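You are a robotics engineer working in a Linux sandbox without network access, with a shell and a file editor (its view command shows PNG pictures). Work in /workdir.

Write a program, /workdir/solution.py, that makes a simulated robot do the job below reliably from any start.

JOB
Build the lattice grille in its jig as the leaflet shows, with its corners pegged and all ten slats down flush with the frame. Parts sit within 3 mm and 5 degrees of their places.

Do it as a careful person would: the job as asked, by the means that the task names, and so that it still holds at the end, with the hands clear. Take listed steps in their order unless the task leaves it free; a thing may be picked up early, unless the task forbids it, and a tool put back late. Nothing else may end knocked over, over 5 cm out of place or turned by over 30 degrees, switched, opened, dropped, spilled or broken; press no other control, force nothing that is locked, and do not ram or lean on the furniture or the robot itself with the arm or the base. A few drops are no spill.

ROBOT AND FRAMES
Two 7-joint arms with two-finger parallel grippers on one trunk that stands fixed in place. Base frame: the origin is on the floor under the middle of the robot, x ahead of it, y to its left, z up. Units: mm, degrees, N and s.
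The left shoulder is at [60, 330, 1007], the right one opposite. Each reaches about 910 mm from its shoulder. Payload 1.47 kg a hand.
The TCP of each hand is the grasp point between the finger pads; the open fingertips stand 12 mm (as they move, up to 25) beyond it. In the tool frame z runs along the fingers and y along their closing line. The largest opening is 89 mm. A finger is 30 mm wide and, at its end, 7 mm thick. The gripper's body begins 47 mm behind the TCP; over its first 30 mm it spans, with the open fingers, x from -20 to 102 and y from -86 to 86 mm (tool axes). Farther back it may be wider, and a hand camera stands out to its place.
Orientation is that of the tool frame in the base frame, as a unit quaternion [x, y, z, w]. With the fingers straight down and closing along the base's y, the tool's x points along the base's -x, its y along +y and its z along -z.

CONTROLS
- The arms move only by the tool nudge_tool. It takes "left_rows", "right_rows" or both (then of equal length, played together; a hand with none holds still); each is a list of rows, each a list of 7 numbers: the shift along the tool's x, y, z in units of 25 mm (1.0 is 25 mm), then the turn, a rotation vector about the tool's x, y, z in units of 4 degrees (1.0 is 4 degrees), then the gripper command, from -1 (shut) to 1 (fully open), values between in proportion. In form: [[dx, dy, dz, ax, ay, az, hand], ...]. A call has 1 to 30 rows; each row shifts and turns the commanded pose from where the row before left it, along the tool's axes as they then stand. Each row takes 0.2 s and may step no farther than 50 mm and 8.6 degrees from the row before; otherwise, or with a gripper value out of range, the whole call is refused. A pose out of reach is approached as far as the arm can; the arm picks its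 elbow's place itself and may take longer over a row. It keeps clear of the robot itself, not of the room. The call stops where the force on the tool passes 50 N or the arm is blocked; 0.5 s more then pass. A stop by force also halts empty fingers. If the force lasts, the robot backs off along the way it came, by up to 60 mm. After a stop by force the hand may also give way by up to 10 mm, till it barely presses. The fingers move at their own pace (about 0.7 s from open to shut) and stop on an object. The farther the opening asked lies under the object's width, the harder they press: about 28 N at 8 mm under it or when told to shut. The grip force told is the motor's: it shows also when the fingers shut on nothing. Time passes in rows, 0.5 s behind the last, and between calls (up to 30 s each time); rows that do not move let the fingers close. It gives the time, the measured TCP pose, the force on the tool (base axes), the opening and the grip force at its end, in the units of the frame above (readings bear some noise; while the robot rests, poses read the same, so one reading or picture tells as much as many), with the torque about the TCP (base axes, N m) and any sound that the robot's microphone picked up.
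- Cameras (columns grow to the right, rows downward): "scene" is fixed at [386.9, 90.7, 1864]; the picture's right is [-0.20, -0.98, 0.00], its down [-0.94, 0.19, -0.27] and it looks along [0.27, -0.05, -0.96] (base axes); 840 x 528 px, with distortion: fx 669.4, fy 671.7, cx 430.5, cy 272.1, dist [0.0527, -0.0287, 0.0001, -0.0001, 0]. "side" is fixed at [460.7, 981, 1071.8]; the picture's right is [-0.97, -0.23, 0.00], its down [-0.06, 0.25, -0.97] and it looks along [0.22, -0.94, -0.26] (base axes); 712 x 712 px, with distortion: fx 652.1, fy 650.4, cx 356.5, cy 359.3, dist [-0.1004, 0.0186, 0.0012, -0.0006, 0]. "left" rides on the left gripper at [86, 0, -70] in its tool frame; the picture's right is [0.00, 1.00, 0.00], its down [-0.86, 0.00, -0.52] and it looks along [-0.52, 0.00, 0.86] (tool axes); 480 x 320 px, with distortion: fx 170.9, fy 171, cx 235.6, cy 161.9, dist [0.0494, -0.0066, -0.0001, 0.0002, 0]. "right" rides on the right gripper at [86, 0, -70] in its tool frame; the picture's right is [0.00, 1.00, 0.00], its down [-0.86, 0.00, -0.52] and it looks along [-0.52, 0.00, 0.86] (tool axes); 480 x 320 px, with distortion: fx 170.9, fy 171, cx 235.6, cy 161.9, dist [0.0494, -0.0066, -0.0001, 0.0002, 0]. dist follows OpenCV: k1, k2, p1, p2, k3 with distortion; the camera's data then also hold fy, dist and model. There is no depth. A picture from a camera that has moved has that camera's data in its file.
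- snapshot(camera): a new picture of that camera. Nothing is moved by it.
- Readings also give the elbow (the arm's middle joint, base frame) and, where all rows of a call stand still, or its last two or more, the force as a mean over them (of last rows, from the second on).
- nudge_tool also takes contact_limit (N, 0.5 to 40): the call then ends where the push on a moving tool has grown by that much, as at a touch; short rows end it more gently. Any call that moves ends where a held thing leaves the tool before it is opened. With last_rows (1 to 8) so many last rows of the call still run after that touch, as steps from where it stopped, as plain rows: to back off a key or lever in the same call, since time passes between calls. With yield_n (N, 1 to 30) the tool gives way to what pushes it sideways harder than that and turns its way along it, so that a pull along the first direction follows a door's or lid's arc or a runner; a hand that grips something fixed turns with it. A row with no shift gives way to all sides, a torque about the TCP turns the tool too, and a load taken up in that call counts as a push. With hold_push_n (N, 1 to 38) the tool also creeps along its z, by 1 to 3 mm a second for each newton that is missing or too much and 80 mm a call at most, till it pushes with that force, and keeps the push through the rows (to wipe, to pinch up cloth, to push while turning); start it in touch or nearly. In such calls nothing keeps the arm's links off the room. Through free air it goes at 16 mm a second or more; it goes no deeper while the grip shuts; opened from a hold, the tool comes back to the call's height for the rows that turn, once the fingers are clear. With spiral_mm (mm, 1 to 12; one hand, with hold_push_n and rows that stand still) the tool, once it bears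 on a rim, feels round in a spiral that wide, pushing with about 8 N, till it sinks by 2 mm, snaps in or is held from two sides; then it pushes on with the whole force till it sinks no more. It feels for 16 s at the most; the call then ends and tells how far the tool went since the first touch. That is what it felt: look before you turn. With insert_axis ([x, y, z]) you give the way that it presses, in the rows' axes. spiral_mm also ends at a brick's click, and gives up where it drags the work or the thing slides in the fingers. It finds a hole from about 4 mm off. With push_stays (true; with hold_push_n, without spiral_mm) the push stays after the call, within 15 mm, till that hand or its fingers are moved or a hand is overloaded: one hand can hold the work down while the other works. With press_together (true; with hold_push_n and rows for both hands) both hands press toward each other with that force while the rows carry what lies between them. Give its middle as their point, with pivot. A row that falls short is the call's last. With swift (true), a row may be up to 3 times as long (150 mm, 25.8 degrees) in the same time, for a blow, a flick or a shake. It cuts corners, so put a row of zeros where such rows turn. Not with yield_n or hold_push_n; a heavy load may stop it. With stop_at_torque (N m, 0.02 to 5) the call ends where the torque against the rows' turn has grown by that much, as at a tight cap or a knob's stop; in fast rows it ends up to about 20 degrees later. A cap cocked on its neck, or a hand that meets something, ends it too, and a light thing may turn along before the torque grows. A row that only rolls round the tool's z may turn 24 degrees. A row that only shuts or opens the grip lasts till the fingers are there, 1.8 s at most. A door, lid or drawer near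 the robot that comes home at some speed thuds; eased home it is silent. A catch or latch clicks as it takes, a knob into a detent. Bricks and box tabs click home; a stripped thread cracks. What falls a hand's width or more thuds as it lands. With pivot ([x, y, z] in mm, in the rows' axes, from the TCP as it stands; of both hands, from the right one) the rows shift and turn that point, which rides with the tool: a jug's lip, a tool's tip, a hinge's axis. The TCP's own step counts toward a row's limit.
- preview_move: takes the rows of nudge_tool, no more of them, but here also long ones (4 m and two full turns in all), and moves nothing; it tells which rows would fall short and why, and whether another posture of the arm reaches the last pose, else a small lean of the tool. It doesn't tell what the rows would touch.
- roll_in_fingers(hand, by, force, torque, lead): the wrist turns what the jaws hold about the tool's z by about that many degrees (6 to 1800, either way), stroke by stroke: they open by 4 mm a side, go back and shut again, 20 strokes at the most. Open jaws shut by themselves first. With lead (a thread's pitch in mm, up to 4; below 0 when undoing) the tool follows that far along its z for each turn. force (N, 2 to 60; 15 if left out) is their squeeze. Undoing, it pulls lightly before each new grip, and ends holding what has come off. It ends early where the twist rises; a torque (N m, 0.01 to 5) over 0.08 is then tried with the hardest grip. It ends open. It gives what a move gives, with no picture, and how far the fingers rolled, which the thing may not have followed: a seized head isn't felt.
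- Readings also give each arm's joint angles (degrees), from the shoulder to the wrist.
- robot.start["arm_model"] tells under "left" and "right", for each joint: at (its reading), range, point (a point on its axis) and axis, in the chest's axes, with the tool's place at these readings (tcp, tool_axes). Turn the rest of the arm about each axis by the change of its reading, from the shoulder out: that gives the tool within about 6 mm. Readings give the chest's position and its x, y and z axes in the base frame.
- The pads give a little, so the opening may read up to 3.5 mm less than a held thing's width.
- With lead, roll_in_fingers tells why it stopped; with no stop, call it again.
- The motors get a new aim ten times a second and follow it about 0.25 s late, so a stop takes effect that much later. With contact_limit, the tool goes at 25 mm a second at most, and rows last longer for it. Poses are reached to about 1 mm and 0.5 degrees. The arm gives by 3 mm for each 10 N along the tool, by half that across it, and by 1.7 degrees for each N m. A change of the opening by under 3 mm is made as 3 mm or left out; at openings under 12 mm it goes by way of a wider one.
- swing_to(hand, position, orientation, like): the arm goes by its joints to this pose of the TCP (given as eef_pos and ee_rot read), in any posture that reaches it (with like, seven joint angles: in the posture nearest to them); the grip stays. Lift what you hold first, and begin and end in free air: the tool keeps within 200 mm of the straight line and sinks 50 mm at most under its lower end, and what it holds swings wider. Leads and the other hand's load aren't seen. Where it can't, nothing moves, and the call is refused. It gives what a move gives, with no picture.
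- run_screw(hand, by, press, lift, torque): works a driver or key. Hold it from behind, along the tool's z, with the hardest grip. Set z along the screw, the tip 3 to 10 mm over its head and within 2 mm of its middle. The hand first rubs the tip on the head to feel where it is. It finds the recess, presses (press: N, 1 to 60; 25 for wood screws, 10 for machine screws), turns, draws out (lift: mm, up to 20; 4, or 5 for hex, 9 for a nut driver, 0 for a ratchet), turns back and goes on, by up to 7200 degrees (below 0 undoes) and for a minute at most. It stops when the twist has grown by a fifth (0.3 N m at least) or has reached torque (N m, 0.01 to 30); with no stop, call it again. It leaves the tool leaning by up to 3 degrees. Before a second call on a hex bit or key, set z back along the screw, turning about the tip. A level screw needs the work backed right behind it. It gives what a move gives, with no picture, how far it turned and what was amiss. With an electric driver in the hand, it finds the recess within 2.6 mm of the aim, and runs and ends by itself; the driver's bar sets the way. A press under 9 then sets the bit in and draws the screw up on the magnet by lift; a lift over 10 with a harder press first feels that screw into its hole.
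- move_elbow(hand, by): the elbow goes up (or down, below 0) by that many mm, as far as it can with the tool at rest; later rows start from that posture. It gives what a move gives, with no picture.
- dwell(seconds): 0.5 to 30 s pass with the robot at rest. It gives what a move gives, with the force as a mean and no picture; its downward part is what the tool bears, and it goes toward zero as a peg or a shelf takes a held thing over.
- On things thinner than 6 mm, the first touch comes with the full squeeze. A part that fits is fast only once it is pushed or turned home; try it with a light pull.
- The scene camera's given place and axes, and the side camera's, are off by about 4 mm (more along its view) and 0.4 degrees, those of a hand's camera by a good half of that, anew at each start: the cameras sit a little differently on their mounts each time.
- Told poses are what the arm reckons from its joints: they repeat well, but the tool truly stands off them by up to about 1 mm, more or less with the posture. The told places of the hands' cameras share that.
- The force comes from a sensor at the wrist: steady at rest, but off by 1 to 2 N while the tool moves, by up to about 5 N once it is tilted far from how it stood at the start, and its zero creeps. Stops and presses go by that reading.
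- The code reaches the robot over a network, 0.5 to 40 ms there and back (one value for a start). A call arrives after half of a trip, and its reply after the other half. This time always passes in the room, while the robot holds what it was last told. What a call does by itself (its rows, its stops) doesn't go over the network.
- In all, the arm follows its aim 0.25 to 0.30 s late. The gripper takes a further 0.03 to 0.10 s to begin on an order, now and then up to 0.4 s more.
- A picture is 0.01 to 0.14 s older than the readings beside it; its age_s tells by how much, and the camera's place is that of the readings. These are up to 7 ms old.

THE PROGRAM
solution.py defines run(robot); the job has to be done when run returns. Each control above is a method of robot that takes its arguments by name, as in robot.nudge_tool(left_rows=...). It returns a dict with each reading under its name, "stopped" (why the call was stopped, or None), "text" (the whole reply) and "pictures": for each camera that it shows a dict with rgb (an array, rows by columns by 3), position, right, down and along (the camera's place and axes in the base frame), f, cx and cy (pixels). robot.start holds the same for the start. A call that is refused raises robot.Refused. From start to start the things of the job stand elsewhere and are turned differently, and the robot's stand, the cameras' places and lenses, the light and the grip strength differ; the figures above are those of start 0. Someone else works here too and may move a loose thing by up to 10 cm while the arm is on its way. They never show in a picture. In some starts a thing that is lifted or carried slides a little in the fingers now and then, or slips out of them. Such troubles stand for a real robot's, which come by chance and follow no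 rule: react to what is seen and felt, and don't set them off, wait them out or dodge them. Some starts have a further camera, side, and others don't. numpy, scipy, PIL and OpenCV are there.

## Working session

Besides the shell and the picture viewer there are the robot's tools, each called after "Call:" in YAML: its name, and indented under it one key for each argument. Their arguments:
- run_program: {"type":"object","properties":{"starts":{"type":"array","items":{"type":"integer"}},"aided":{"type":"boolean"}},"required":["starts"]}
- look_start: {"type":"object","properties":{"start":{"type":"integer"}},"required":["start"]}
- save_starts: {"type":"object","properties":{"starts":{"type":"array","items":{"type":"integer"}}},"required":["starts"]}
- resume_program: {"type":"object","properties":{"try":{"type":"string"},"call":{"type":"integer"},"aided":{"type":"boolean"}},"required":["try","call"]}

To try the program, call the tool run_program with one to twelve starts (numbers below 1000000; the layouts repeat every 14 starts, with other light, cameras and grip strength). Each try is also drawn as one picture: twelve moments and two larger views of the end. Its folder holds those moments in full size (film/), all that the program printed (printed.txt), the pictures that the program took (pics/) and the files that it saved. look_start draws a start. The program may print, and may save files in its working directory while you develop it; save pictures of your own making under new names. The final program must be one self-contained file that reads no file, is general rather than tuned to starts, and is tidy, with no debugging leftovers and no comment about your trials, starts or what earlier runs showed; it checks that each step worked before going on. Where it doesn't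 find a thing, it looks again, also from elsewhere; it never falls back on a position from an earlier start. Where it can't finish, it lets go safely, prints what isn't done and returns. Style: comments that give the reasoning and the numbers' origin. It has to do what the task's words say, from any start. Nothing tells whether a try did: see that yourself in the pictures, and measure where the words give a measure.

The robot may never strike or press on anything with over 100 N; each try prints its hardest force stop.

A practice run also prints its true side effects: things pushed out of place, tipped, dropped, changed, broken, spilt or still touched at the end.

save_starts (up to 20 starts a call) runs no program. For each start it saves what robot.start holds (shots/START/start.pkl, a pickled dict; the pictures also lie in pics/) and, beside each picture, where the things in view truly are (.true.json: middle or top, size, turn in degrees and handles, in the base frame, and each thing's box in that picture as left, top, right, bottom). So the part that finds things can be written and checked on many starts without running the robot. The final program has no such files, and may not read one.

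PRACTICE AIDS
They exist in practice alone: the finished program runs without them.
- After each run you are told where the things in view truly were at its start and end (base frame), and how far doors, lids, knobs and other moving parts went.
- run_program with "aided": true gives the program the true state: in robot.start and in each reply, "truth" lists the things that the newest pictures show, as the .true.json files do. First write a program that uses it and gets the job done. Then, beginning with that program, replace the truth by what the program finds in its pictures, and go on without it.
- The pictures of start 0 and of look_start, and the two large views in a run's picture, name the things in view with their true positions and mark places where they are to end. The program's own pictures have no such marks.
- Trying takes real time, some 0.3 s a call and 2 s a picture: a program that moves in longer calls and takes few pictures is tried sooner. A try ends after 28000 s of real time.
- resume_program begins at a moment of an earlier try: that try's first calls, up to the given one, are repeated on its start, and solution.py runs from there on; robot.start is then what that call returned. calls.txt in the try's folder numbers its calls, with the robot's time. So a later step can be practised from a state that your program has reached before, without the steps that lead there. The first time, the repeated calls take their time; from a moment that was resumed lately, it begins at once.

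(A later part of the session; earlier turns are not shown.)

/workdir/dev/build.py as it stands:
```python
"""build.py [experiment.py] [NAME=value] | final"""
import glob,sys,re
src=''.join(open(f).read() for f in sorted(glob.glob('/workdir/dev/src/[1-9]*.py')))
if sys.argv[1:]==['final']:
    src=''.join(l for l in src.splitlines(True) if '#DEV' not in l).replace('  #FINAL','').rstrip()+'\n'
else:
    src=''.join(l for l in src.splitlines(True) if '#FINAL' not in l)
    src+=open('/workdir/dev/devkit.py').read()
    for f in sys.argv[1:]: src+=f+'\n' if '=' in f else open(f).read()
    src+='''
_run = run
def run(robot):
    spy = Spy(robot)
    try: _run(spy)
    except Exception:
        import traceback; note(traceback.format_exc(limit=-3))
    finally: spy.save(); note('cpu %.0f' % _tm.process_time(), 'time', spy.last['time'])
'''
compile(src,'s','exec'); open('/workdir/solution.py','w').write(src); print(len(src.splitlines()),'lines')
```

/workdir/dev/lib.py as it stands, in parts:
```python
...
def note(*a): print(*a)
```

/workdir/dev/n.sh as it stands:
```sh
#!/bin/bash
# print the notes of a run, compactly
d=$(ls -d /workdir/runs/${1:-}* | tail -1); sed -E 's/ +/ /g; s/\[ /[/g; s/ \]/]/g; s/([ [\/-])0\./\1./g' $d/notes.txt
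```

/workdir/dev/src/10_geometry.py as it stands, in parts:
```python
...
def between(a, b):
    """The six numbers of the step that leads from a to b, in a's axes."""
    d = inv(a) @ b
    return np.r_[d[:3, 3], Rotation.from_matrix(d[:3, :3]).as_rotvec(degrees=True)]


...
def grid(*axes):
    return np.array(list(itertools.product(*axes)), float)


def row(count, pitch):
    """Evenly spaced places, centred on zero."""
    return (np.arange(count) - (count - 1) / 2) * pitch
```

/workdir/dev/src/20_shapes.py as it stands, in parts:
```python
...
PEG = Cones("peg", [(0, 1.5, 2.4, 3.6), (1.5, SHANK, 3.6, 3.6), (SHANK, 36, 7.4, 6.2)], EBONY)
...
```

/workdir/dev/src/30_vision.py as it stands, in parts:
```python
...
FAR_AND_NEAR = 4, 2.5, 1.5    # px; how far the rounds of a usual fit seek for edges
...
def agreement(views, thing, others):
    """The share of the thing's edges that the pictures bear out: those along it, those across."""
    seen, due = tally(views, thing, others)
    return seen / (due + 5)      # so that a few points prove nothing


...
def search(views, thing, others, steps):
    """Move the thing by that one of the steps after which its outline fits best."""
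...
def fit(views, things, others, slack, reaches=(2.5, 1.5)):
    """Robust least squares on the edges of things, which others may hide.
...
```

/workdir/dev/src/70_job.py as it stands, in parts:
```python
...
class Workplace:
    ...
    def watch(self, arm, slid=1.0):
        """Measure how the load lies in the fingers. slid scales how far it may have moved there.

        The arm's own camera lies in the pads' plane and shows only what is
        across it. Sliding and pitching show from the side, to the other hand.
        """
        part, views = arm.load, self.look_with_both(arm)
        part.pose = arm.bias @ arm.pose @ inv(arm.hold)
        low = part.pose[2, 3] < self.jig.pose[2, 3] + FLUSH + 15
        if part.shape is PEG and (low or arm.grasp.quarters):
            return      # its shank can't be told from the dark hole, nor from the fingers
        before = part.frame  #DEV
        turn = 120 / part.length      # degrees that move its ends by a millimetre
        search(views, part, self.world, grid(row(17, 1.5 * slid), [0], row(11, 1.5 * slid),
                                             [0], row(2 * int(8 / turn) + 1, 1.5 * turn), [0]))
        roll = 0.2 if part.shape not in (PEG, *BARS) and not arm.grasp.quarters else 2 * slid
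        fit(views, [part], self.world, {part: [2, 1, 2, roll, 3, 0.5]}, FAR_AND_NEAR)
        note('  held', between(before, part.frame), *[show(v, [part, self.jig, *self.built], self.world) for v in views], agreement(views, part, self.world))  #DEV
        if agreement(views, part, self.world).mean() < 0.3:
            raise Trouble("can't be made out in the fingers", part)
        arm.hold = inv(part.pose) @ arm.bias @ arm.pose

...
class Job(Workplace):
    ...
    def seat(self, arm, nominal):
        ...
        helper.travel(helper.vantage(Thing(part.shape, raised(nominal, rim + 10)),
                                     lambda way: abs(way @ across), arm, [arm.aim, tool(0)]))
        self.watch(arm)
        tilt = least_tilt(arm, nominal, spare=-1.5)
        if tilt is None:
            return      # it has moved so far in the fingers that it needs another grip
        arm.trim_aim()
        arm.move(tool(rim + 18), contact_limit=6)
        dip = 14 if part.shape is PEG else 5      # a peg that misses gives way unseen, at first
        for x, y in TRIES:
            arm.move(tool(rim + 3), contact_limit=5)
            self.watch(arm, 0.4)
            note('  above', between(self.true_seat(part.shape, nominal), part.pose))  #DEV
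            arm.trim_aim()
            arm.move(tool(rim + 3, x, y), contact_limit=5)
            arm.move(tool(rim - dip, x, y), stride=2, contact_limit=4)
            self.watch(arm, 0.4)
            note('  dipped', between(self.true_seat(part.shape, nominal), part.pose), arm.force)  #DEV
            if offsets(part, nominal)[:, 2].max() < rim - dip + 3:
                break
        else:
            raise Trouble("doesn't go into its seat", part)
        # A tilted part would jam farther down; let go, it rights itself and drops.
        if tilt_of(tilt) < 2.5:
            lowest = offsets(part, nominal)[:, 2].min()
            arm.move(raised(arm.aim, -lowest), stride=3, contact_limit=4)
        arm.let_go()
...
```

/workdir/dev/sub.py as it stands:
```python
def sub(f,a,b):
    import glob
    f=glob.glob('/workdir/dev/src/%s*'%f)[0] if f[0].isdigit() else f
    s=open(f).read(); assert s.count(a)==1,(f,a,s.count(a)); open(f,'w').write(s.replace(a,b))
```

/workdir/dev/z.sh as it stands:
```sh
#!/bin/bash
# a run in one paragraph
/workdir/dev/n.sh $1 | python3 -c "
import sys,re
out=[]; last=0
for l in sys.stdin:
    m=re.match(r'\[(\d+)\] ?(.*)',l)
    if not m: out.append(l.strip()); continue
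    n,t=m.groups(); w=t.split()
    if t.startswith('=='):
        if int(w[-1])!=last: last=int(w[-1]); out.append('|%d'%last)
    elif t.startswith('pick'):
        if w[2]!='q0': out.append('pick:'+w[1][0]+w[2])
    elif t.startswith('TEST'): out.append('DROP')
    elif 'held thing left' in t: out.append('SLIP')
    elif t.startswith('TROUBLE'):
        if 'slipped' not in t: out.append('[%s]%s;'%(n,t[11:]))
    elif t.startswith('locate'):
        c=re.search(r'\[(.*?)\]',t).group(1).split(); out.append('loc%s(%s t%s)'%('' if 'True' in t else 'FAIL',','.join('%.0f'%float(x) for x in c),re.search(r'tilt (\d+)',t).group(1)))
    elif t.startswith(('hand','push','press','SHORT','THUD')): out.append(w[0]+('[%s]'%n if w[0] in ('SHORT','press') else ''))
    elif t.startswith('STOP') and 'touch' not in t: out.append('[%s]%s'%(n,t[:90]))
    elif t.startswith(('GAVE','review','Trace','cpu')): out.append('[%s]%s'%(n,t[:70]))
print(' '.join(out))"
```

View /workdir/dev/out/a.png

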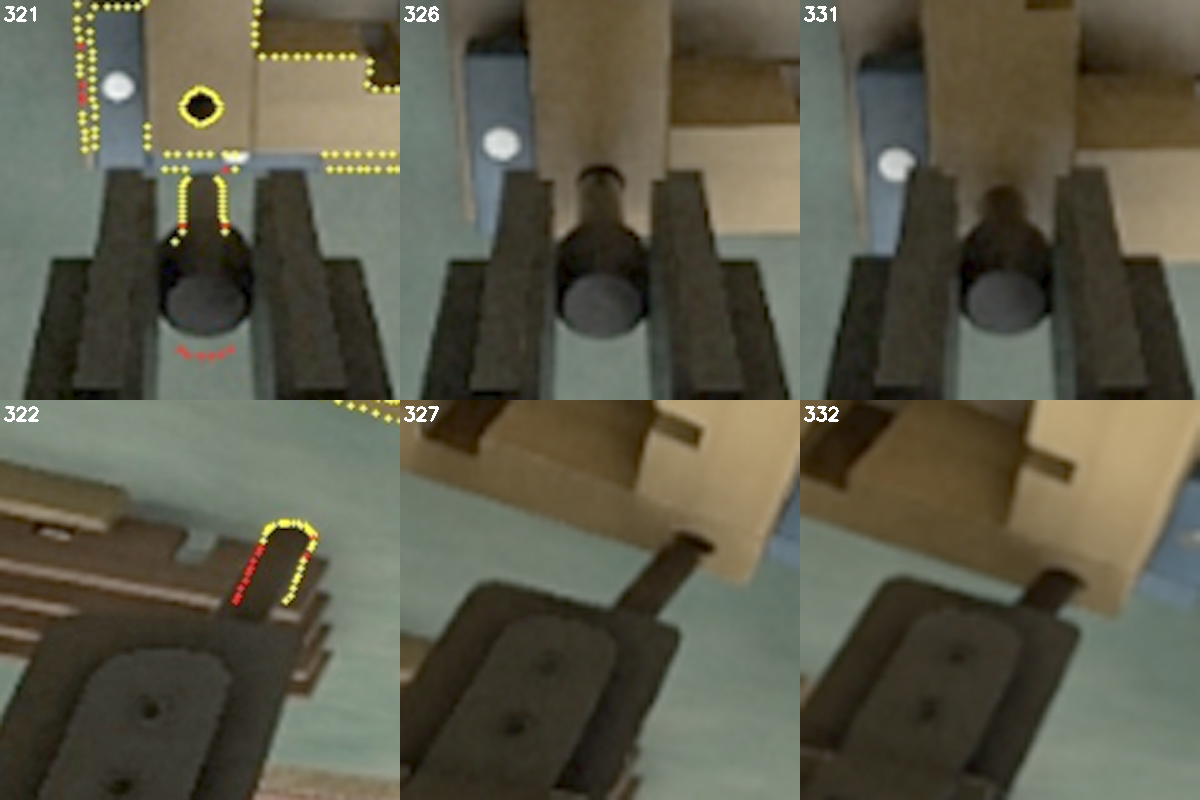

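```bash
cd /workdir/dev; cat > /tmp/e.py <<'E'
import sys; sys.path.insert(0,'/workdir/dev')
from sub import sub
sub('70','''        search(views, part, self.world, grid(row(17, 1.5 * slid), [0], row(11, 1.5 * slid),
                                             [0], row(2 * int(8 / turn) + 1, 1.5 * turn), [0]))
''','''        slides = grid(row(17, 1.5 * slid), [0], row(11, 1.5 * slid),
                      [0], row(2 * int(8 / turn) + 1, 1.5 * turn), [0])
''')
sub('70','''        fit(views, [part], self.world, {part: [2, 1, 2, roll, 3, 0.5]}, FAR_AND_NEAR)
''','''        # Things behind it can mimic a slide, so a slide has to fit better than none.
        trials, expected = [], part.pose
        for steps in np.zeros((1, 6)), slides:
            part.pose = expected
            search(views, part, self.world, steps)
            fit(views, [part], self.world, {part: [2, 1, 2, roll, 3, 0.5]}, FAR_AND_NEAR)
            trials.append((agreement(views, part, self.world).mean(), part.pose))
        worth, part.pose = max(trials, key=lambda trial: trial[0])
        if abs(between(trials[0][1], trials[1][1])).max() > 0.6: note('   differ', part.shape.name, np.array([t[0] for t in trials]), *[between(before, t[1] @ part.pivot) for t in trials])  #DEV
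''')
sub('70','''        if agreement(views, part, self.world).mean() < 0.3:
''','''        if worth < 0.3:
''')
sub('70','''        dip = 14 if part.shape is PEG else 5      # a peg that misses gives way unseen, at first
''','''        dip = 14 if part.shape is PEG else 5      # a peg's entry isn't seen, so it must be felt
''')
sub('70','< rim - dip + 3:','< rim - 0.4 * dip:')
E
python /tmp/e.py; cat replay.py
```

```text
"""replay.py run [NAME=value ...]: the present code on the logged replies of a run"""
import sys,glob,os,pickle,shutil
d=sorted(glob.glob('/workdir/runs/%s*'%sys.argv[1]))[-1]
for _f in sorted(glob.glob('/workdir/dev/src/[1-9]*.py'))+['/workdir/dev/devkit.py']: exec(compile(''.join('\n' if '#FINAL' in l else l for l in open(_f)),_f,'exec'))
for l in open(d+'/solution.py'):
    if l.startswith(('RESUME=','UPTO=')): exec(l)
for a in sys.argv[2:]: exec(a if '=' in a else open(a).read())
class End(BaseException): pass
class Replay:
    Refused=KeyError
    def __init__(s): s.L=pickle.load(open(d+'/log.pkl','rb')); s.start=s.L[0][2]; s.i=0
    def __getattr__(s,n):
        def call(**k):
            key=lambda n,k:(n,k.get('camera'),'left_rows' in k,'contact_limit' in k)
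            if s.i+1>=len(s.L): raise End
            if key(n,k)!=key(*s.L[s.i+1][:2]):
                if n=='nudge_tool' and key(n,k)==key(*s.L[s.i][:2]): return s.L[s.i][2]
                if key(*s.L[s.i][:2])==key(*s.L[s.i+1][:2]): s.i+=1; return call(**k)
                print('diverged at',s.i+1,key(n,k),key(*s.L[s.i+1][:2])); raise End
            s.i+=1; return s.L[s.i][2]
        return call
shutil.rmtree('/workdir/runs/000_replay',ignore_errors=True); os.makedirs('/workdir/runs/000_replay'); os.chdir('/workdir/runs/000_replay')
try: run(Spy(Replay()))
except End: pass
```

```bash
cd /workdir/dev; grep -c "Things behind it" src/70_job.py; for s in 29 30 28; do timeout 190 python replay.py 026_start$s; ./n.sh 000_replay | grep 'differ\|Trace' | cut -c1-170 | head -14; done
```

```text
1
diverged at 326 ('nudge_tool', None, True, True) ('snapshot', 'left', False, False)
[189] differ stile [.59 .75] [-.79 -.91 -5.81 -2.41 .9 -.18] [-1.64 -.56 -7.32 -.56 -.29 -.29]
[322] differ peg [.69 .67] [-.03 -.36 -.17 .09 .09 .] [-3.33 -.35 -.3 .06 -6.68 -.]
diverged at 80 ('nudge_tool', None, True, True) ('snapshot', 'left', False, False)
[76] differ rail [.8 .56] [.47 -.42 .25 -.12 .26 .07] [-.44 -.41 5.8 -1.69 3.67 .01]
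The grille is built: frame pegged, all ten slats flush.
[635] differ walnut slat [.52 .46] [.92 -.21 1.27 .01 -.06 .14] [-.31 -.28 .46 .01 -.36 .18]
[672] differ walnut slat [.77 .56] [-.02 -.16 -3.56 .11 -.6 -.08] [.8 -.24 4.5 -.01 4.38 -.03]
```

```bash
cd /workdir/dev; cat > /tmp/e.py <<'E'
import sys; sys.path.insert(0,'/workdir/dev')
from sub import sub
sub('70','so a slide has to fit better than none.','so a slide has to fit clearly better than none.')
sub('70','for steps in np.zeros((1, 6)), slides:','for steps, handicap in (np.zeros((1, 6)), 0), (slides, 0.05):')
sub('70','trials.append((agreement(views, part, self.world).mean(), part.pose))','trials.append((agreement(views, part, self.world).mean() - handicap, part.pose))')
E
python /tmp/e.py; python build.py
```

```text
2039 lines
```

Call:
run_program:
  starts: [31,32,33,34,35,36,37,38,39,40]

```text
start 31: the program ran to its end; ended at 1121 s after 711 calls; force stops 0; side effects: none; picture: runs/027_start31/film.png
truly, at the start (base frame, mm): long frame rail middle [714.0, 220.0, 754.0], turned 5.0 degrees; short frame stile middle [825.0, -312.0, 754.0], turned -89.0 degrees; long frame rail middle [716.0, 297.0, 754.0], turned 1.0 degrees; short frame stile middle [877.0, -274.0, 754.0], turned -89.0 degrees; maple slat middle [567.0, -238.0, 758.0], turned -92.0 degrees; maple slat middle [605.0, -240.0, 758.0], turned -92.0 degrees; maple slat middle [643.0, -241.0, 758.0], turned -92.0 degrees; maple slat middle [681.0, -243.0, 758.0], turned -92.0 degrees; maple slat middle [719.0, -244.0, 758.0], turned -92.0 degrees; maple slat middle [757.0, -246.0, 758.0], turned -92.0 degrees; walnut slat middle [693.0, 484.0, 758.0], turned -19.0 degrees; walnut slat middle [681.0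, 448.0, 758.0], turned -19.0 degrees; walnut slat middle [669.0, 412.0, 758.0], turned -19.0 degrees; walnut slat middle [656.0, 376.0, 758.0], turned -19.0 degrees; corner peg middle [570.0, 111.0, 761.0], turned -101.0 degrees; corner peg middle [561.0, 66.0, 761.0], turned -101.0 degrees
truly, at the end (base frame, mm): long frame rail middle [643.0, 19.0, 763.0], turned -90.0 degrees; short frame stile middle [735.0, 144.0, 763.0], turned -180.0 degrees; long frame rail middle [827.0, 20.0, 763.0], turned 90.0 degrees; short frame stile middle [735.0, -105.0, 763.0], turned 0.0 degrees; maple slat middle [735.0, -64.0, 765.0], turned -180.0 degrees; maple slat middle [735.0, -31.0, 765.0], turned 0.0 degrees; maple slat middle [735.0, 3.0, 765.0], turned -180.0 degrees; maple slat middle [735.0, 36.0, 765.0], turned -180.0 degrees; maple slat middle [735.0, 70.0, 765.0], turned 0.0 degrees; maple slat middle [735.0, 103.0, 765.0], turned -180.0 degrees; walnut slat middle [685.0, 19.0, 765.0], turned -90.0 degrees; walnut slat middle [718.0, 19.0, 765.0], turned -90.0 degrees; walnut slat middle [751.0, 20.0, 765.0], turned -90.0 degrees; walnut slat middle [785.0, 20.0, 765.0], turned -90.0 degrees; corner peg middle [643.0, 144.0, 771.0], turned 180.0 degrees; corner peg middle [643.0, -106.0, 771.0], turned 180.0 degrees
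Setback: the stile is not where it was.
The grille is built: frame pegged, all ten slats flush.

start 32: the program ran to its end; ended at 1076 s after 665 calls; force stops 0; side effects: none; picture: runs/027_start32/film.png
truly, at the start (base frame, mm): long frame rail middle [736.0, 212.0, 754.0], turned -1.0 degrees; short frame stile middle [812.0, -329.0, 754.0], turned -93.0 degrees; long frame rail middle [780.0, 288.0, 754.0], turned 12.0 degrees; short frame stile middle [911.0, -221.0, 754.0], turned -95.0 degrees; maple slat middle [556.0, -291.0, 758.0], turned -79.0 degrees; maple slat middle [594.0, -284.0, 758.0], turned -79.0 degrees; maple slat middle [631.0, -277.0, 758.0], turned -79.0 degrees; maple slat middle [668.0, -270.0, 758.0], turned -79.0 degrees; maple slat middle [706.0, -262.0, 758.0], turned -79.0 degrees; maple slat middle [743.0, -255.0, 758.0], turned -79.0 degrees; walnut slat middle [736.0, 479.0, 758.0], turned 8.0 degrees; walnut slat middle [741.0, 441.0, 758.0], turned 8.0 degrees; walnut slat middle [746.0, 404.0, 758.0], turned 8.0 degrees; walnut slat middle [751.0, 366.0, 758.0], turned 8.0 degrees; corner peg middle [562.0, 81.0, 761.0], turned -88.0 degrees; corner peg middle [563.0, 35.0, 761.0], turned -88.0 degrees
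truly, at the end (base frame, mm): long frame rail middle [827.0, 20.0, 763.0], turned 90.0 degrees; short frame stile middle [734.0, 145.0, 763.0], turned 180.0 degrees; long frame rail middle [643.0, 20.0, 763.0], turned -90.0 degrees; short frame stile middle [735.0, -105.0, 763.0], turned 0.0 degrees; maple slat middle [735.0, -64.0, 765.0], turned 180.0 degrees; maple slat middle [735.0, -30.0, 765.0], turned 0.0 degrees; maple slat middle [735.0, 3.0, 765.0], turned 0.0 degrees; maple slat middle [735.0, 36.0, 765.0], turned 180.0 degrees; maple slat middle [734.0, 70.0, 765.0], turned 180.0 degrees; maple slat middle [734.0, 103.0, 765.0], turned 180.0 degrees; walnut slat middle [785.0, 19.0, 765.0], turned -90.0 degrees; walnut slat middle [751.0, 20.0, 765.0], turned -90.0 degrees; walnut slat middle [718.0, 20.0, 765.0], turned -90.0 degrees; walnut slat middle [684.0, 20.0, 765.0], turned 90.0 degrees; corner peg middle [643.0, 145.0, 771.0], turned -180.0 degrees; corner peg middle [643.0, -105.0, 771.0], turned 180.0 degrees
Setback: the stile is not where it was.
The grille is built: frame pegged, all ten slats flush.

start 33: the program ran to its end; ended at 1264 s after 753 calls; force stops 0; side effects: none; picture: runs/027_start33/film.png
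truly, at the start (base frame, mm): long frame rail middle [673.0, 220.0, 754.0], turned -6.0 degrees; short frame stile middle [802.0, -318.0, 754.0], turned -79.0 degrees; long frame rail middle [695.0, 284.0, 754.0], turned -2.0 degrees; short frame stile middle [923.0, -288.0, 754.0], turned -78.0 degrees; maple slat middle [538.0, -257.0, 758.0], turned -88.0 degrees; maple slat middle [576.0, -256.0, 758.0], turned -88.0 degrees; maple slat middle [614.0, -255.0, 758.0], turned -88.0 degrees; maple slat middle [652.0, -254.0, 758.0], turned -88.0 degrees; maple slat middle [690.0, -253.0, 758.0], turned -88.0 degrees; maple slat middle [728.0, -252.0, 758.0], turned -88.0 degrees; walnut slat middle [644.0, 460.0, 758.0], turned 5.0 degrees; walnut slat middle [648.0, 422.0, 758.0], turned 5.0 degrees; walnut slat middle [651.0, 385.0, 758.0], turned 5.0 degrees; walnut slat middle [655.0, 347.0, 758.0], turned 5.0 degrees; corner peg middle [564.0, 28.0, 761.0], turned -99.0 degrees; corner peg middle [557.0, -17.0, 761.0], turned -99.0 degrees
truly, at the end (base frame, mm): long frame rail middle [827.0, 19.0, 763.0], turned 90.0 degrees; short frame stile middle [735.0, 145.0, 763.0], turned 180.0 degrees; long frame rail middle [644.0, 20.0, 763.0], turned -90.0 degrees; short frame stile middle [735.0, -105.0, 763.0], turned 0.0 degrees; maple slat middle [735.0, -64.0, 765.0], turned 180.0 degrees; maple slat middle [735.0, -30.0, 765.0], turned 0.0 degrees; maple slat middle [735.0, 3.0, 765.0], turned 0.0 degrees; maple slat middle [735.0, 36.0, 765.0], turned 180.0 degrees; maple slat middle [735.0, 70.0, 765.0], turned 180.0 degrees; maple slat middle [735.0, 103.0, 765.0], turned 0.0 degrees; walnut slat middle [785.0, 20.0, 765.0], turned -90.0 degrees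; walnut slat middle [752.0, 20.0, 765.0], turned -90.0 degrees; walnut slat middle [719.0, 20.0, 765.0], turned -90.0 degrees; walnut slat middle [685.0, 20.0, 765.0], turned 90.0 degrees; corner peg middle [644.0, 145.0, 771.0], turned -179.0 degrees; corner peg middle [643.0, -105.0, 771.0], turned -179.0 degrees
Setback: the rail is not where it was.
The grille is built: frame pegged, all ten slats flush.

start 34: the program ran to its end; ended at 1142 s after 701 calls; force stops 0; side effects: none; picture: runs/027_start34/film.png
truly, at the start (base frame, mm): long frame rail middle [711.0, 219.0, 754.0], turned -2.0 degrees; short frame stile middle [823.0, -298.0, 754.0], turned -91.0 degrees; long frame rail middle [715.0, 267.0, 754.0], turned -1.0 degrees; short frame stile middle [884.0, -247.0, 754.0], turned -93.0 degrees; maple slat middle [563.0, -263.0, 758.0], turned -98.0 degrees; maple slat middle [600.0, -268.0, 758.0], turned -98.0 degrees; maple slat middle [638.0, -274.0, 758.0], turned -98.0 degrees; maple slat middle [676.0, -279.0, 758.0], turned -98.0 degrees; maple slat middle [713.0, -284.0, 758.0], turned -98.0 degrees; maple slat middle [751.0, -289.0, 758.0], turned -98.0 degrees; walnut slat middle [717.0, 448.0, 758.0], turned 11.0 degrees; walnut slat middle [724.0, 411.0, 758.0], turned 11.0 degrees; walnut slat middle [731.0, 374.0, 758.0], turned 11.0 degrees; walnut slat middle [739.0, 337.0, 758.0], turned 11.0 degrees; corner peg middle [561.0, 62.0, 761.0], turned -91.0 degrees; corner peg middle [560.0, 16.0, 761.0], turned -91.0 degrees
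truly, at the end (base frame, mm): long frame rail middle [643.0, 19.0, 763.0], turned -90.0 degrees; short frame stile middle [734.0, 144.0, 763.0], turned -180.0 degrees; long frame rail middle [827.0, 19.0, 763.0], turned 90.0 degrees; short frame stile middle [734.0, -106.0, 763.0], turned 0.0 degrees; maple slat middle [735.0, -64.0, 765.0], turned -180.0 degrees; maple slat middle [735.0, -31.0, 765.0], turned 0.0 degrees; maple slat middle [735.0, 2.0, 765.0], turned 0.0 degrees; maple slat middle [734.0, 36.0, 765.0], turned -180.0 degrees; maple slat middle [735.0, 69.0, 765.0], turned -180.0 degrees; maple slat middle [735.0, 103.0, 765.0], turned -180.0 degrees; walnut slat middle [785.0, 19.0, 765.0], turned -90.0 degrees; walnut slat middle [751.0, 19.0, 765.0], turned -90.0 degrees; walnut slat middle [718.0, 19.0, 765.0], turned -90.0 degrees; walnut slat middle [684.0, 19.0, 765.0], turned -90.0 degrees; corner peg middle [643.0, 144.0, 771.0], turned -180.0 degrees; corner peg middle [643.0, -106.0, 771.0], turned -179.0 degrees
Setback: the stile has slipped out of the fingers.
The grille is built: frame pegged, all ten slats flush.

start 35: the program ran to its end; ended at 1311 s after 857 calls; force stops 0; side effects: none; picture: runs/027_start35/film.png
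truly, at the start (base frame, mm): long frame rail middle [758.0, 222.0, 754.0], turned -2.0 degrees; short frame stile middle [795.0, -257.0, 754.0], turned -90.0 degrees; long frame rail middle [724.0, 271.0, 754.0], turned 0.0 degrees; short frame stile middle [862.0, -299.0, 754.0], turned -78.0 degrees; maple slat middle [558.0, -287.0, 758.0], turned -91.0 degrees; maple slat middle [596.0, -288.0, 758.0], turned -91.0 degrees; maple slat middle [634.0, -288.0, 758.0], turned -91.0 degrees; maple slat middle [672.0, -289.0, 758.0], turned -91.0 degrees; maple slat middle [710.0, -290.0, 758.0], turned -91.0 degrees; maple slat middle [748.0, -290.0, 758.0], turned -91.0 degrees; walnut slat middle [685.0, 477.0, 758.0], turned 24.0 degrees; walnut slat middle [701.0, 443.0, 758.0], turned 24.0 degrees; walnut slat middle [717.0, 408.0, 758.0], turned 24.0 degrees; walnut slat middle [732.0, 374.0, 758.0], turned 24.0 degrees; corner peg middle [549.0, 120.0, 761.0], turned -79.0 degrees; corner peg middle [557.0, 75.0, 761.0], turned -79.0 degrees
truly, at the end (base frame, mm): long frame rail middle [643.0, 20.0, 763.0], turned -90.0 degrees; short frame stile middle [735.0, 145.0, 763.0], turned -180.0 degrees; long frame rail middle [827.0, 20.0, 763.0], turned 90.0 degrees; short frame stile middle [734.0, -106.0, 763.0], turned 0.0 degrees; maple slat middle [734.0, -64.0, 765.0], turned -180.0 degrees; maple slat middle [734.0, -30.0, 765.0], turned 0.0 degrees; maple slat middle [734.0, 3.0, 765.0], turned -180.0 degrees; maple slat middle [734.0, 37.0, 765.0], turned -180.0 degrees; maple slat middle [735.0, 70.0, 765.0], turned -180.0 degrees; maple slat middle [735.0, 103.0, 765.0], turned -180.0 degrees; walnut slat middle [784.0, 20.0, 765.0], turned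 -90.0 degrees; walnut slat middle [751.0, 20.0, 765.0], turned -90.0 degrees; walnut slat middle [718.0, 20.0, 765.0], turned -90.0 degrees; walnut slat middle [684.0, 20.0, 765.0], turned -90.0 degrees; corner peg middle [643.0, 145.0, 771.0], turned 178.0 degrees; corner peg middle [643.0, -106.0, 771.0], turned -169.0 degrees
Setback: the rail is not where it was.
Setback: the walnut slat doesn't go into its seat.
Not finished: the walnut slat is not in its seat.

start 36: the program ran to its end; ended at 1020 s after 650 calls; force stops 0; side effects: none; picture: runs/027_start36/film.png
truly, at the start (base frame, mm): long frame rail middle [702.0, 221.0, 754.0], turned 4.0 degrees; short frame stile middle [798.0, -304.0, 754.0], turned -86.0 degrees; long frame rail middle [705.0, 276.0, 754.0], turned -1.0 degrees; short frame stile middle [861.0, -291.0, 754.0], turned -92.0 degrees; maple slat middle [549.0, -257.0, 758.0], turned -103.0 degrees; maple slat middle [586.0, -265.0, 758.0], turned -103.0 degrees; maple slat middle [623.0, -274.0, 758.0], turned -103.0 degrees; maple slat middle [660.0, -283.0, 758.0], turned -103.0 degrees; maple slat middle [697.0, -292.0, 758.0], turned -103.0 degrees; maple slat middle [734.0, -301.0, 758.0], turned -103.0 degrees; walnut slat middle [688.0, 457.0, 758.0], turned 18.0 degrees; walnut slat middle [700.0, 421.0, 758.0], turned 18.0 degrees; walnut slat middle [712.0, 385.0, 758.0], turned 18.0 degrees; walnut slat middle [724.0, 349.0, 758.0], turned 18.0 degrees; corner peg middle [564.0, 31.0, 761.0], turned -93.0 degrees; corner peg middle [561.0, -15.0, 761.0], turned -93.0 degrees
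truly, at the end (base frame, mm): long frame rail middle [644.0, 20.0, 763.0], turned -90.0 degrees; short frame stile middle [735.0, 145.0, 763.0], turned 180.0 degrees; long frame rail middle [827.0, 19.0, 763.0], turned 90.0 degrees; short frame stile middle [735.0, -105.0, 763.0], turned 0.0 degrees; maple slat middle [735.0, -64.0, 765.0], turned 180.0 degrees; maple slat middle [735.0, -30.0, 765.0], turned 0.0 degrees; maple slat middle [735.0, 3.0, 765.0], turned 0.0 degrees; maple slat middle [735.0, 37.0, 765.0], turned 180.0 degrees; maple slat middle [735.0, 70.0, 765.0], turned 180.0 degrees; maple slat middle [735.0, 103.0, 765.0], turned 180.0 degrees; walnut slat middle [785.0, 20.0, 765.0], turned -90.0 degrees; walnut slat middle [752.0, 20.0, 765.0], turned -90.0 degrees; walnut slat middle [718.0, 20.0, 765.0], turned -90.0 degrees; walnut slat middle [685.0, 20.0, 765.0], turned 90.0 degrees; corner peg middle [643.0, 145.0, 771.0], turned -179.0 degrees; corner peg middle [644.0, -105.0, 771.0], turned -180.0 degrees
The grille is built: frame pegged, all ten slats flush.

start 37: the program ran to its end; ended at 1170 s after 726 calls; force stops 0; side effects: none; picture: runs/027_start37/film.png
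truly, at the start (base frame, mm): long frame rail middle [682.0, 224.0, 754.0], turned 4.0 degrees; short frame stile middle [811.0, -299.0, 754.0], turned -86.0 degrees; long frame rail middle [719.0, 283.0, 754.0], turned 1.0 degrees; short frame stile middle [900.0, -301.0, 754.0], turned -89.0 degrees; maple slat middle [559.0, -311.0, 758.0], turned -88.0 degrees; maple slat middle [597.0, -310.0, 758.0], turned -88.0 degrees; maple slat middle [635.0, -308.0, 758.0], turned -88.0 degrees; maple slat middle [673.0, -307.0, 758.0], turned -88.0 degrees; maple slat middle [711.0, -305.0, 758.0], turned -88.0 degrees; maple slat middle [749.0, -304.0, 758.0], turned -88.0 degrees; walnut slat middle [669.0, 449.0, 758.0], turned 5.0 degrees; walnut slat middle [672.0, 411.0, 758.0], turned 5.0 degrees; walnut slat middle [675.0, 374.0, 758.0], turned 5.0 degrees; walnut slat middle [679.0, 336.0, 758.0], turned 5.0 degrees; corner peg middle [551.0, 47.0, 761.0], turned -85.0 degrees; corner peg middle [554.0, 1.0, 761.0], turned -85.0 degrees
truly, at the end (base frame, mm): long frame rail middle [827.0, 20.0, 763.0], turned 90.0 degrees; short frame stile middle [735.0, 145.0, 763.0], turned 180.0 degrees; long frame rail middle [643.0, 20.0, 763.0], turned -90.0 degrees; short frame stile middle [735.0, -106.0, 763.0], turned 0.0 degrees; maple slat middle [735.0, -64.0, 765.0], turned 180.0 degrees; maple slat middle [735.0, -30.0, 765.0], turned 0.0 degrees; maple slat middle [735.0, 3.0, 765.0], turned 0.0 degrees; maple slat middle [735.0, 36.0, 765.0], turned 180.0 degrees; maple slat middle [735.0, 70.0, 765.0], turned 180.0 degrees; maple slat middle [735.0, 103.0, 765.0], turned 180.0 degrees; walnut slat middle [785.0, 19.0, 765.0], turned -90.0 degrees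; walnut slat middle [751.0, 20.0, 765.0], turned -90.0 degrees; walnut slat middle [718.0, 20.0, 765.0], turned -90.0 degrees; walnut slat middle [685.0, 20.0, 765.0], turned 90.0 degrees; corner peg middle [643.0, 145.0, 771.0], turned -180.0 degrees; corner peg middle [643.0, -105.0, 771.0], turned 179.0 degrees
Setback: the rail has slipped out of the fingers.
The grille is built: frame pegged, all ten slats flush.

start 38: the program ran to its end; ended at 1119 s after 692 calls; force stops 0; side effects: none; picture: runs/027_start38/film.png
truly, at the start (base frame, mm): long frame rail middle [726.0, 207.0, 754.0], turned 0.0 degrees; short frame stile middle [797.0, -272.0, 754.0], turned -91.0 degrees; long frame rail middle [747.0, 262.0, 754.0], turned 0.0 degrees; short frame stile middle [855.0, -257.0, 754.0], turned -81.0 degrees; maple slat middle [550.0, -286.0, 758.0], turned -82.0 degrees; maple slat middle [588.0, -281.0, 758.0], turned -82.0 degrees; maple slat middle [626.0, -276.0, 758.0], turned -82.0 degrees; maple slat middle [663.0, -271.0, 758.0], turned -82.0 degrees; maple slat middle [701.0, -265.0, 758.0], turned -82.0 degrees; maple slat middle [739.0, -260.0, 758.0], turned -82.0 degrees; walnut slat middle [699.0, 466.0, 758.0], turned -9.0 degrees; walnut slat middle [693.0, 429.0, 758.0], turned -9.0 degrees; walnut slat middle [687.0, 391.0, 758.0], turned -9.0 degrees; walnut slat middle [681.0, 354.0, 758.0], turned -9.0 degrees; corner peg middle [566.0, 21.0, 761.0], turned -87.0 degrees; corner peg middle [568.0, -25.0, 761.0], turned -87.0 degrees
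truly, at the end (base frame, mm): long frame rail middle [827.0, 20.0, 763.0], turned 90.0 degrees; short frame stile middle [734.0, 145.0, 763.0], turned 180.0 degrees; long frame rail middle [643.0, 20.0, 763.0], turned -90.0 degrees; short frame stile middle [736.0, -105.0, 763.0], turned 0.0 degrees; maple slat middle [735.0, -63.0, 765.0], turned 180.0 degrees; maple slat middle [735.0, -30.0, 765.0], turned 0.0 degrees; maple slat middle [735.0, 3.0, 765.0], turned 180.0 degrees; maple slat middle [735.0, 37.0, 765.0], turned 180.0 degrees; maple slat middle [735.0, 70.0, 765.0], turned 180.0 degrees; maple slat middle [735.0, 104.0, 765.0], turned 0.0 degrees; walnut slat middle [685.0, 20.0, 765.0], turned -90.0 degrees; walnut slat middle [718.0, 20.0, 765.0], turned -90.0 degrees; walnut slat middle [752.0, 20.0, 765.0], turned -90.0 degrees; walnut slat middle [785.0, 20.0, 765.0], turned -90.0 degrees; corner peg middle [643.0, 145.0, 771.0], turned 179.0 degrees; corner peg middle [644.0, -105.0, 771.0], turned 179.0 degrees
Setback: the rail is not where it was.
The grille is built: frame pegged, all ten slats flush.

start 39: the program ran to its end; ended at 1113 s after 700 calls; force stops 0; side effects: none; picture: runs/027_start39/film.png
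truly, at the start (base frame, mm): long frame rail middle [717.0, 221.0, 754.0], turned -6.0 degrees; short frame stile middle [806.0, -259.0, 754.0], turned -90.0 degrees; long frame rail middle [737.0, 285.0, 754.0], turned 0.0 degrees; short frame stile middle [867.0, -298.0, 754.0], turned -96.0 degrees; maple slat middle [563.0, -252.0, 758.0], turned -94.0 degrees; maple slat middle [601.0, -255.0, 758.0], turned -94.0 degrees; maple slat middle [639.0, -257.0, 758.0], turned -94.0 degrees; maple slat middle [677.0, -260.0, 758.0], turned -94.0 degrees; maple slat middle [715.0, -263.0, 758.0], turned -94.0 degrees; maple slat middle [753.0, -265.0, 758.0], turned -94.0 degrees; walnut slat middle [723.0, 453.0, 758.0], turned -9.0 degrees; walnut slat middle [718.0, 416.0, 758.0], turned -9.0 degrees; walnut slat middle [712.0, 378.0, 758.0], turned -9.0 degrees; walnut slat middle [706.0, 341.0, 758.0], turned -9.0 degrees; corner peg middle [551.0, 150.0, 761.0], turned -90.0 degrees; corner peg middle [551.0, 104.0, 761.0], turned -90.0 degrees
truly, at the end (base frame, mm): long frame rail middle [643.0, 20.0, 763.0], turned -90.0 degrees; short frame stile middle [736.0, 145.0, 763.0], turned 180.0 degrees; long frame rail middle [827.0, 20.0, 763.0], turned 90.0 degrees; short frame stile middle [735.0, -105.0, 763.0], turned 0.0 degrees; maple slat middle [735.0, -64.0, 765.0], turned 180.0 degrees; maple slat middle [735.0, -30.0, 765.0], turned -180.0 degrees; maple slat middle [735.0, 3.0, 765.0], turned 0.0 degrees; maple slat middle [736.0, 37.0, 765.0], turned 180.0 degrees; maple slat middle [736.0, 70.0, 765.0], turned 180.0 degrees; maple slat middle [736.0, 103.0, 765.0], turned 180.0 degrees; walnut slat middle [685.0, 20.0, 765.0], turned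 -90.0 degrees; walnut slat middle [719.0, 20.0, 765.0], turned -90.0 degrees; walnut slat middle [752.0, 20.0, 765.0], turned -90.0 degrees; walnut slat middle [785.0, 20.0, 765.0], turned -90.0 degrees; corner peg middle [644.0, 145.0, 771.0], turned -179.0 degrees; corner peg middle [643.0, -105.0, 771.0], turned -173.0 degrees
Setback: the stile is not where it was.
The grille is built: frame pegged, all ten slats flush.

start 40: the program ran to its end; ended at 2735 s after 1477 calls; force stops 0; side effects: none; picture: runs/027_start40/film.png
truly, at the start (base frame, mm): long frame rail middle [660.0, 229.0, 754.0], turned 2.0 degrees; short frame stile middle [796.0, -278.0, 754.0], turned -90.0 degrees; long frame rail middle [708.0, 291.0, 754.0], turned 2.0 degrees; short frame stile middle [899.0, -290.0, 754.0], turned -70.0 degrees; maple slat middle [558.0, -268.0, 758.0], turned -86.0 degrees; maple slat middle [596.0, -266.0, 758.0], turned -86.0 degrees; maple slat middle [634.0, -263.0, 758.0], turned -86.0 degrees; maple slat middle [672.0, -261.0, 758.0], turned -86.0 degrees; maple slat middle [710.0, -259.0, 758.0], turned -86.0 degrees; maple slat middle [748.0, -256.0, 758.0], turned -86.0 degrees; walnut slat middle [743.0, 481.0, 758.0], turned -18.0 degrees; walnut slat middle [731.0, 445.0, 758.0], turned -18.0 degrees; walnut slat middle [720.0, 409.0, 758.0], turned -18.0 degrees; walnut slat middle [708.0, 373.0, 758.0], turned -18.0 degrees; corner peg middle [563.0, 0.0, 761.0], turned -91.0 degrees; corner peg middle [562.0, -46.0, 761.0], turned -91.0 degrees
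truly, at the end (base frame, mm): long frame rail middle [827.0, 20.0, 763.0], turned 90.0 degrees; short frame stile middle [735.0, 145.0, 763.0], turned 180.0 degrees; long frame rail middle [643.0, 20.0, 763.0], turned -90.0 degrees; short frame stile middle [734.0, -106.0, 763.0], turned 0.0 degrees; maple slat middle [734.0, -64.0, 765.0], turned 180.0 degrees; maple slat middle [734.0, -30.0, 765.0], turned 180.0 degrees; maple slat middle [734.0, 3.0, 765.0], turned 0.0 degrees; maple slat middle [734.0, 36.0, 765.0], turned 180.0 degrees; maple slat middle [736.0, 70.0, 765.0], turned -180.0 degrees; maple slat middle [734.0, 103.0, 765.0], turned 180.0 degrees; walnut slat middle [717.0, 24.0, 789.0], turned -92.0 degrees; walnut slat middle [731.0, 445.0, 758.0], turned -18.0 degrees; walnut slat middle [720.0, 409.0, 758.0], turned -18.0 degrees; walnut slat middle [708.0, 373.0, 758.0], turned -18.0 degrees; corner peg middle [643.0, 145.0, 771.0], turned 167.0 degrees; corner peg middle [643.0, -106.0, 771.0], turned 178.0 degrees
Setback: the maple slat has slipped out of the fingers.
Setback: the walnut slat doesn't go down in its seat.
Setback: the walnut slat doesn't go down in its seat.
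Setback: the walnut slat doesn't go down in its seat.
Setback: the walnut slat is not where it was.
Setback: the walnut slat doesn't go down in its seat.
Setback: the walnut slat doesn't go down in its seat.
Setback: the walnut slat doesn't go down in its seat.
Setback: the walnut slat doesn't go down in its seat.
Setback: the walnut slat doesn't go down in its seat.
Setback: the walnut slat doesn't go down in its seat.
Not finished: the next walnut slat keeps going wrong.
Not built in: 4 x walnut slat.
```

```bash
cd /workdir/dev; for s in 31 32 33 34 35 36 37 38 39 40; do ./z.sh 027_start$s | cut -c1-700; done; ./n.sh 027_start40 | grep -A400 'built 8' | grep 'placed\|locate\|TROUBLE\|press\|seat' | sed -E 's/ #[0-9]+ [0-9]+\/[0-9.]+\/[0-9.]+//2g' | cut -c1-150 | head -24
```

```text
|1 |2 [127] stile is not where it was; loc(822,-374,754 t0) |3 push loc(849,-272,754 t1) SHORT[215] SHORT[217] |4 |5 |6 |7 |8 |9 |10 |11 |12 |13 |14 |15 |16 |17 [711]cpu 127 time 1121.3
|1 |2 |3 push [157] stile is not where it was; loc(846,-264,755 t1) |4 |5 |6 |7 |8 |9 |10 |11 |12 |13 |14 |15 |16 |17 [665]cpu 114 time 1076.2
|1 [96] rail is not where it was; loc(645,301,754 t0) |2 |3 push loc(874,-296,754 t1) push loc(858,-297,754 t2) push loc(851,-298,753 t1) |4 |5 |6 |7 |8 |9 |10 |11 |12 |13 |14 |15 |16 |17 press[723] [753]cpu 146 time 1264.3
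|1 |2 |3 push loc(859,-245,753 t0) SLIP loc(720,-42,760 t89) pick:rq1 hand |4 |5 |6 |7 |8 |9 |10 |11 |12 |13 |14 |15 |16 |17 [701]cpu 124 time 1141.7
[55] rail is not where it was; loc(625,262,753 t0) |1 |2 |3 |4 |5 |6 |7 |8 |9 |10 |11 |12 |13 |14 |15 [643] walnut slat doesn't go into its seat; loc(710,20,785 t3) |16 |17 [854]GAVE UP the walnut slat is not in its seat [857]cpu 163 time 1311.4
|1 |2 |3 |4 |5 |6 |7 |8 |9 |10 |11 |12 |13 |14 |15 |16 |17 [650]cpu 103 time 1020.1
|1 SLIP loc(709,70,766 t93) pick:lq1 hand |2 |3 push loc(851,-299,754 t1) |4 |5 |6 |7 |8 |9 |10 |11 |12 |13 |14 |15 |16 |17 [726]cpu 132 time 1169.8
|1 [102] rail is not where it was; loc(676,309,754 t0) |2 |3 |4 |5 |6 |7 |8 |9 |10 |11 |12 |13 |14 |15 |16 |17 press[662] SHORT[668] SHORT[692] [692]cpu 117 time 1119.3
|1 |2 [127] stile is not where it was; loc(825,-312,754 t0) |3 |4 |5 |6 |7 |8 |9 |10 |11 |12 |13 |14 |15 |16 |17 [700]cpu 116 time 1112.5
|1 |2 |3 push loc(872,-299,753 t2) |4 |5 |6 |7 |8 |9 SLIP loc(708,-260,758 t180) pick:rq2 hand hand |10 |11 |12 |13 |14 press[598] press[612] press[625] [638] walnut slat doesn't go down in its seat; SHORT[640] loc(685,19,774 t3) press[683] press[697] press[710] [723] walnut slat doesn't go down in its seat; loc(685,18,774 t4) press[767] press[781] press[795] [808] walnut slat doesn't go down in its seat; loc(685,18,773 t4) [827] walnut slat is not where it was; locFAIL(685,19,773 t176) loc(685,18,773 t4) press[881] press[895] press[909] [927] walnut slat doesn't go down in its seat; SHORT[930] loc(685,18,773 t4) press[989] press[1002] press[1015] [1028] walnut slat doesn't go down in its se
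[338] seat maple slat right tilt .0
[359] placed [.1 -.07 -.05 .01 .11 -.25] #81 131/.84/.15 [.91 .42] [.89 .46] 
[369] TROUBLE the maple slat has slipped out of the fingers
[382] locate maple slat True [708.36 -259.9 757.96] yaw -86 tilt 180 [[.74, .81, .77], [.74, .81, .77]] #85 131/.79/.44 
[422] seat maple slat right tilt .0
[443] placed [.12 -.19 -.05 . -.03 -.29] #105 134/.86/.17 [.95 .37] [.67 .11] 
[453] seat maple slat right tilt .0
[474] placed [.06 .17 -.02 . .06 .03] #115 141/.84/.15 [.91 .49] [.73 .59] 
[484] seat maple slat right tilt .0
[505] placed [-.35 -.44 .13 . -.1 -.23] #125 150/.83/.11 [.93 .47] [.83 .47] 
[515] seat maple slat right tilt .0
[536] placed [.42 .97 .11 . .05 -.21] #135 151/.81/.14 [.93 .43] [.83 .59] 
[546] seat maple slat right tilt .0
[567] placed [.81 .38 .03 -.01 .06 .09] #145 146/.82/.15 [.93 .43] [.88 .62] 
[577] seat walnut slat left tilt .0
[598] placed [.98 .41 8.64 -. -3.27 .4] #155 135/.76/.18 [.73 .38] [.86 .55] 
[598] press left [1.75 15.49] 12
[612] placed [.61 -.06 8.72 -.08 -3.77 .1] #157 215/.92/.15 [.89 .74] [.62 .55] [.66 .57] 
[612] press left [.79 16.6] 25
[625] placed [.38 -.52 8.95 -.07 -3.47 -.] #160 219/.86/.15 [.83 .76] [.64 .5] [.69 .53] 
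[625] press left [1.64 16.22] 38
[638] placed [.23 -.69 8.94 -.07 -3.43 -.05] #163 217/.87/.13 [.84 .7] [.65 .5] [.65 .54] 
[638] TROUBLE the walnut slat doesn't go down in its seat
[652] locate walnut slat True [685.47 18.57 773.57] yaw 90 tilt 3 [[.69, .7, .57], [.66, .66, .23]] #166 206/.67/.38 
```

```bash
cd /workdir/dev; ./n.sh 027_start35 | grep -B40 -A3 "doesn't go into" | cut -c1-150; ./n.sh 027_start35 | tail -9 | cut -c1-200
```

```text
[566] held [-.37 -.44 -.7 .04 .09 -.14] #148 53/.55/.14 #149 99/.61/.21 [.55 .5]
[566] dipped [-.1 -.18 18.09 -.04 -.33 -.06] [1. .3 .]
[567] STOP row 6 ( touch
[572] placed [-1.43 -.17 .12 . .03 .08] #150 118/.54/.32 #151 122/.66/.33 [.5 .55] [.63 .14] 
[572] == checkpoint 572 built 15
[572] pick left q0 s0 t1 p10 r0 d12 .0
[577] sight walnut slat [.57 -.41 .07 . . .04] #152 106/.97/.25 [.92 .62] 
[580] sight walnut slat [. -.09 -.42 . . -.1] #153 86/.97/.24 [.91 .] 
[582] gap 7.9 [1. .1 .2]
[583] seat walnut slat left tilt .0
[588] held [-2.39 .52 -.27 -.03 .49 .16] #154 60/.75/.25 #155 115/.88/.17 [.81 .64]
[593] held [-.91 -.18 -.16 .03 -.24 -.06] #156 62/.50/.16 #157 75/.77/.14 [.62 .52]
[593] above [-.59 .57 26.82 .28 -.09 -.15]
[595] STOP row 5 ( touch
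[598] held [.89 .08 .55 -.08 .39 -.1] #158 62/.53/.13 #159 87/.86/.19 [.7 .5]
[598] dipped [.34 -.14 22.88 .18 .29 -.17] [.8 .3 .]
[602] differ walnut slat [.57 .47] [.21 .17 -1.03 -.01 -.71 .16] [-.53 .06 -1.07 -.02 -.73 .23]
[602] held [.21 .17 -1.03 -.01 -.71 .16] #160 61/.52/.15 #161 74/.76/.21 [.63 .5]
[602] above [.8 .2 26.54 -.21 -.65 -.12]
[604] STOP row 4 ( touch
[607] held [.11 -.1 1.06 -.07 .81 -.12] #162 57/.49/.14 #163 84/.85/.22 [.66 .62]
[607] dipped [-.16 .45 22.9 -.19 .79 -.17] [.8 .2 -.4]
[611] held [-.54 .11 -.57 -.02 -.35 .] #164 62/.52/.14 #165 73/.79/.14 [.63 .58]
[611] above [-.32 .13 26.44 -.2 -.54 -.05]
[616] held [.08 .09 .15 -.06 -.88 -.2] #166 56/.48/.11 #167 79/.89/.25 [.68 .5]
[616] dipped [.23 .28 20.06 -.12 -.97 -.14] [.9 2. 1.7]
[620] held [-.79 -.14 -.76 -.01 -.29 .12] #168 62/.53/.12 #169 75/.83/.14 [.66 .58]
[620] above [.04 -.57 26.37 .09 -.17 .39]
[622] STOP row 4 ( touch
[625] held [.83 -.14 .64 -.05 .26 .07] #170 56/.52/.16 #171 87/.85/.25 [.69 .5]
[625] dipped [.46 .28 22.5 .07 .05 -.03] [.5 -.1 -.2]
[629] held [.18 -.02 .01 -.03 .05 .04] #172 62/.56/.16 #173 74/.80/.18 [.67 .5]
[629] above [.09 -.29 26.75 .04 .13 .06]
[631] STOP row 4 ( touch
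[634] held [-.23 .04 .36 -.05 .16 -.26] #174 52/.50/.10 #175 82/.84/.23 [.67 .58]
[634] dipped [-.34 .6 22.9 -.05 .25 -.07] [.3 . -.2]
[638] held [.16 .12 -.03 -.02 .05 .16] #176 52/.52/.14 #177 67/.85/.18 [.67 .57]
[638] above [-.36 .43 26.71 -.04 .35 -.01]
[643] held [.11 .17 -.08 -.05 -.26 -.03] #178 62/.53/.23 #179 80/.86/.26 [.69 .46]
[643] dipped [.57 -.24 20.11 -.23 -.9 -.09] [.8 2. 1.6]
[643] TROUBLE the walnut slat doesn't go into its seat
[646] STOP row 29 touch
[648] == checkpoint 648 built 15
[662] locate walnut slat True [709.95 19.77 784.69] yaw -85 tilt 3 [[.77, .7, .66], [.77, .7, .66]] #180 211/.64/.23 #181 253/.69/.21 #182 266/.81/.10
[826] placed [.01 -.85 -.45 -.01 .06 -.15] #261 65/.42/.12 #262 128/.60/.23 [.39 .] [.6 .] 
[836] placed [-.03 -.69 .11 .03 -.03 -.07] #263 184/.63/.11 #264 170/.56/.11 #265 129/.98/.10 [.62 .39] [.58 .] [.95 .29] 
[836] placed [.39 -.64 -.17 -.01 .18 -.11] #266 172/.53/.11 #267 134/.55/.14 [.51 .] [.53 .41] 
[836] placed [-.43 -.66 -.26 -.01 .03 -.14] #268 177/.66/.12 #269 146/.51/.14 [.61 .68] [.5 .] 
[845] placed [-.33 -.88 .27 .02 .05 .01] #270 124/.46/.27 #271 143/.59/.20 #272 128/.99/.08 [.44 .] [.59 .] [.95 .38] 
[845] placed [-.15 -.75 -.25 -. .29 .02] #273 127/.65/.05 #274 123/.46/.27 [.62 .42] [.44 .17] 
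[854] placed [-.14 -.73 -.15 .01 .06 -.08] #275 115/.46/.18 #276 69/.42/.14 #277 181/.79/.07 [.44 .] [.39 .] [.75 .71] 
[854] GAVE UP the walnut slat is not in its seat
[857] cpu 163 time 1311.4
```

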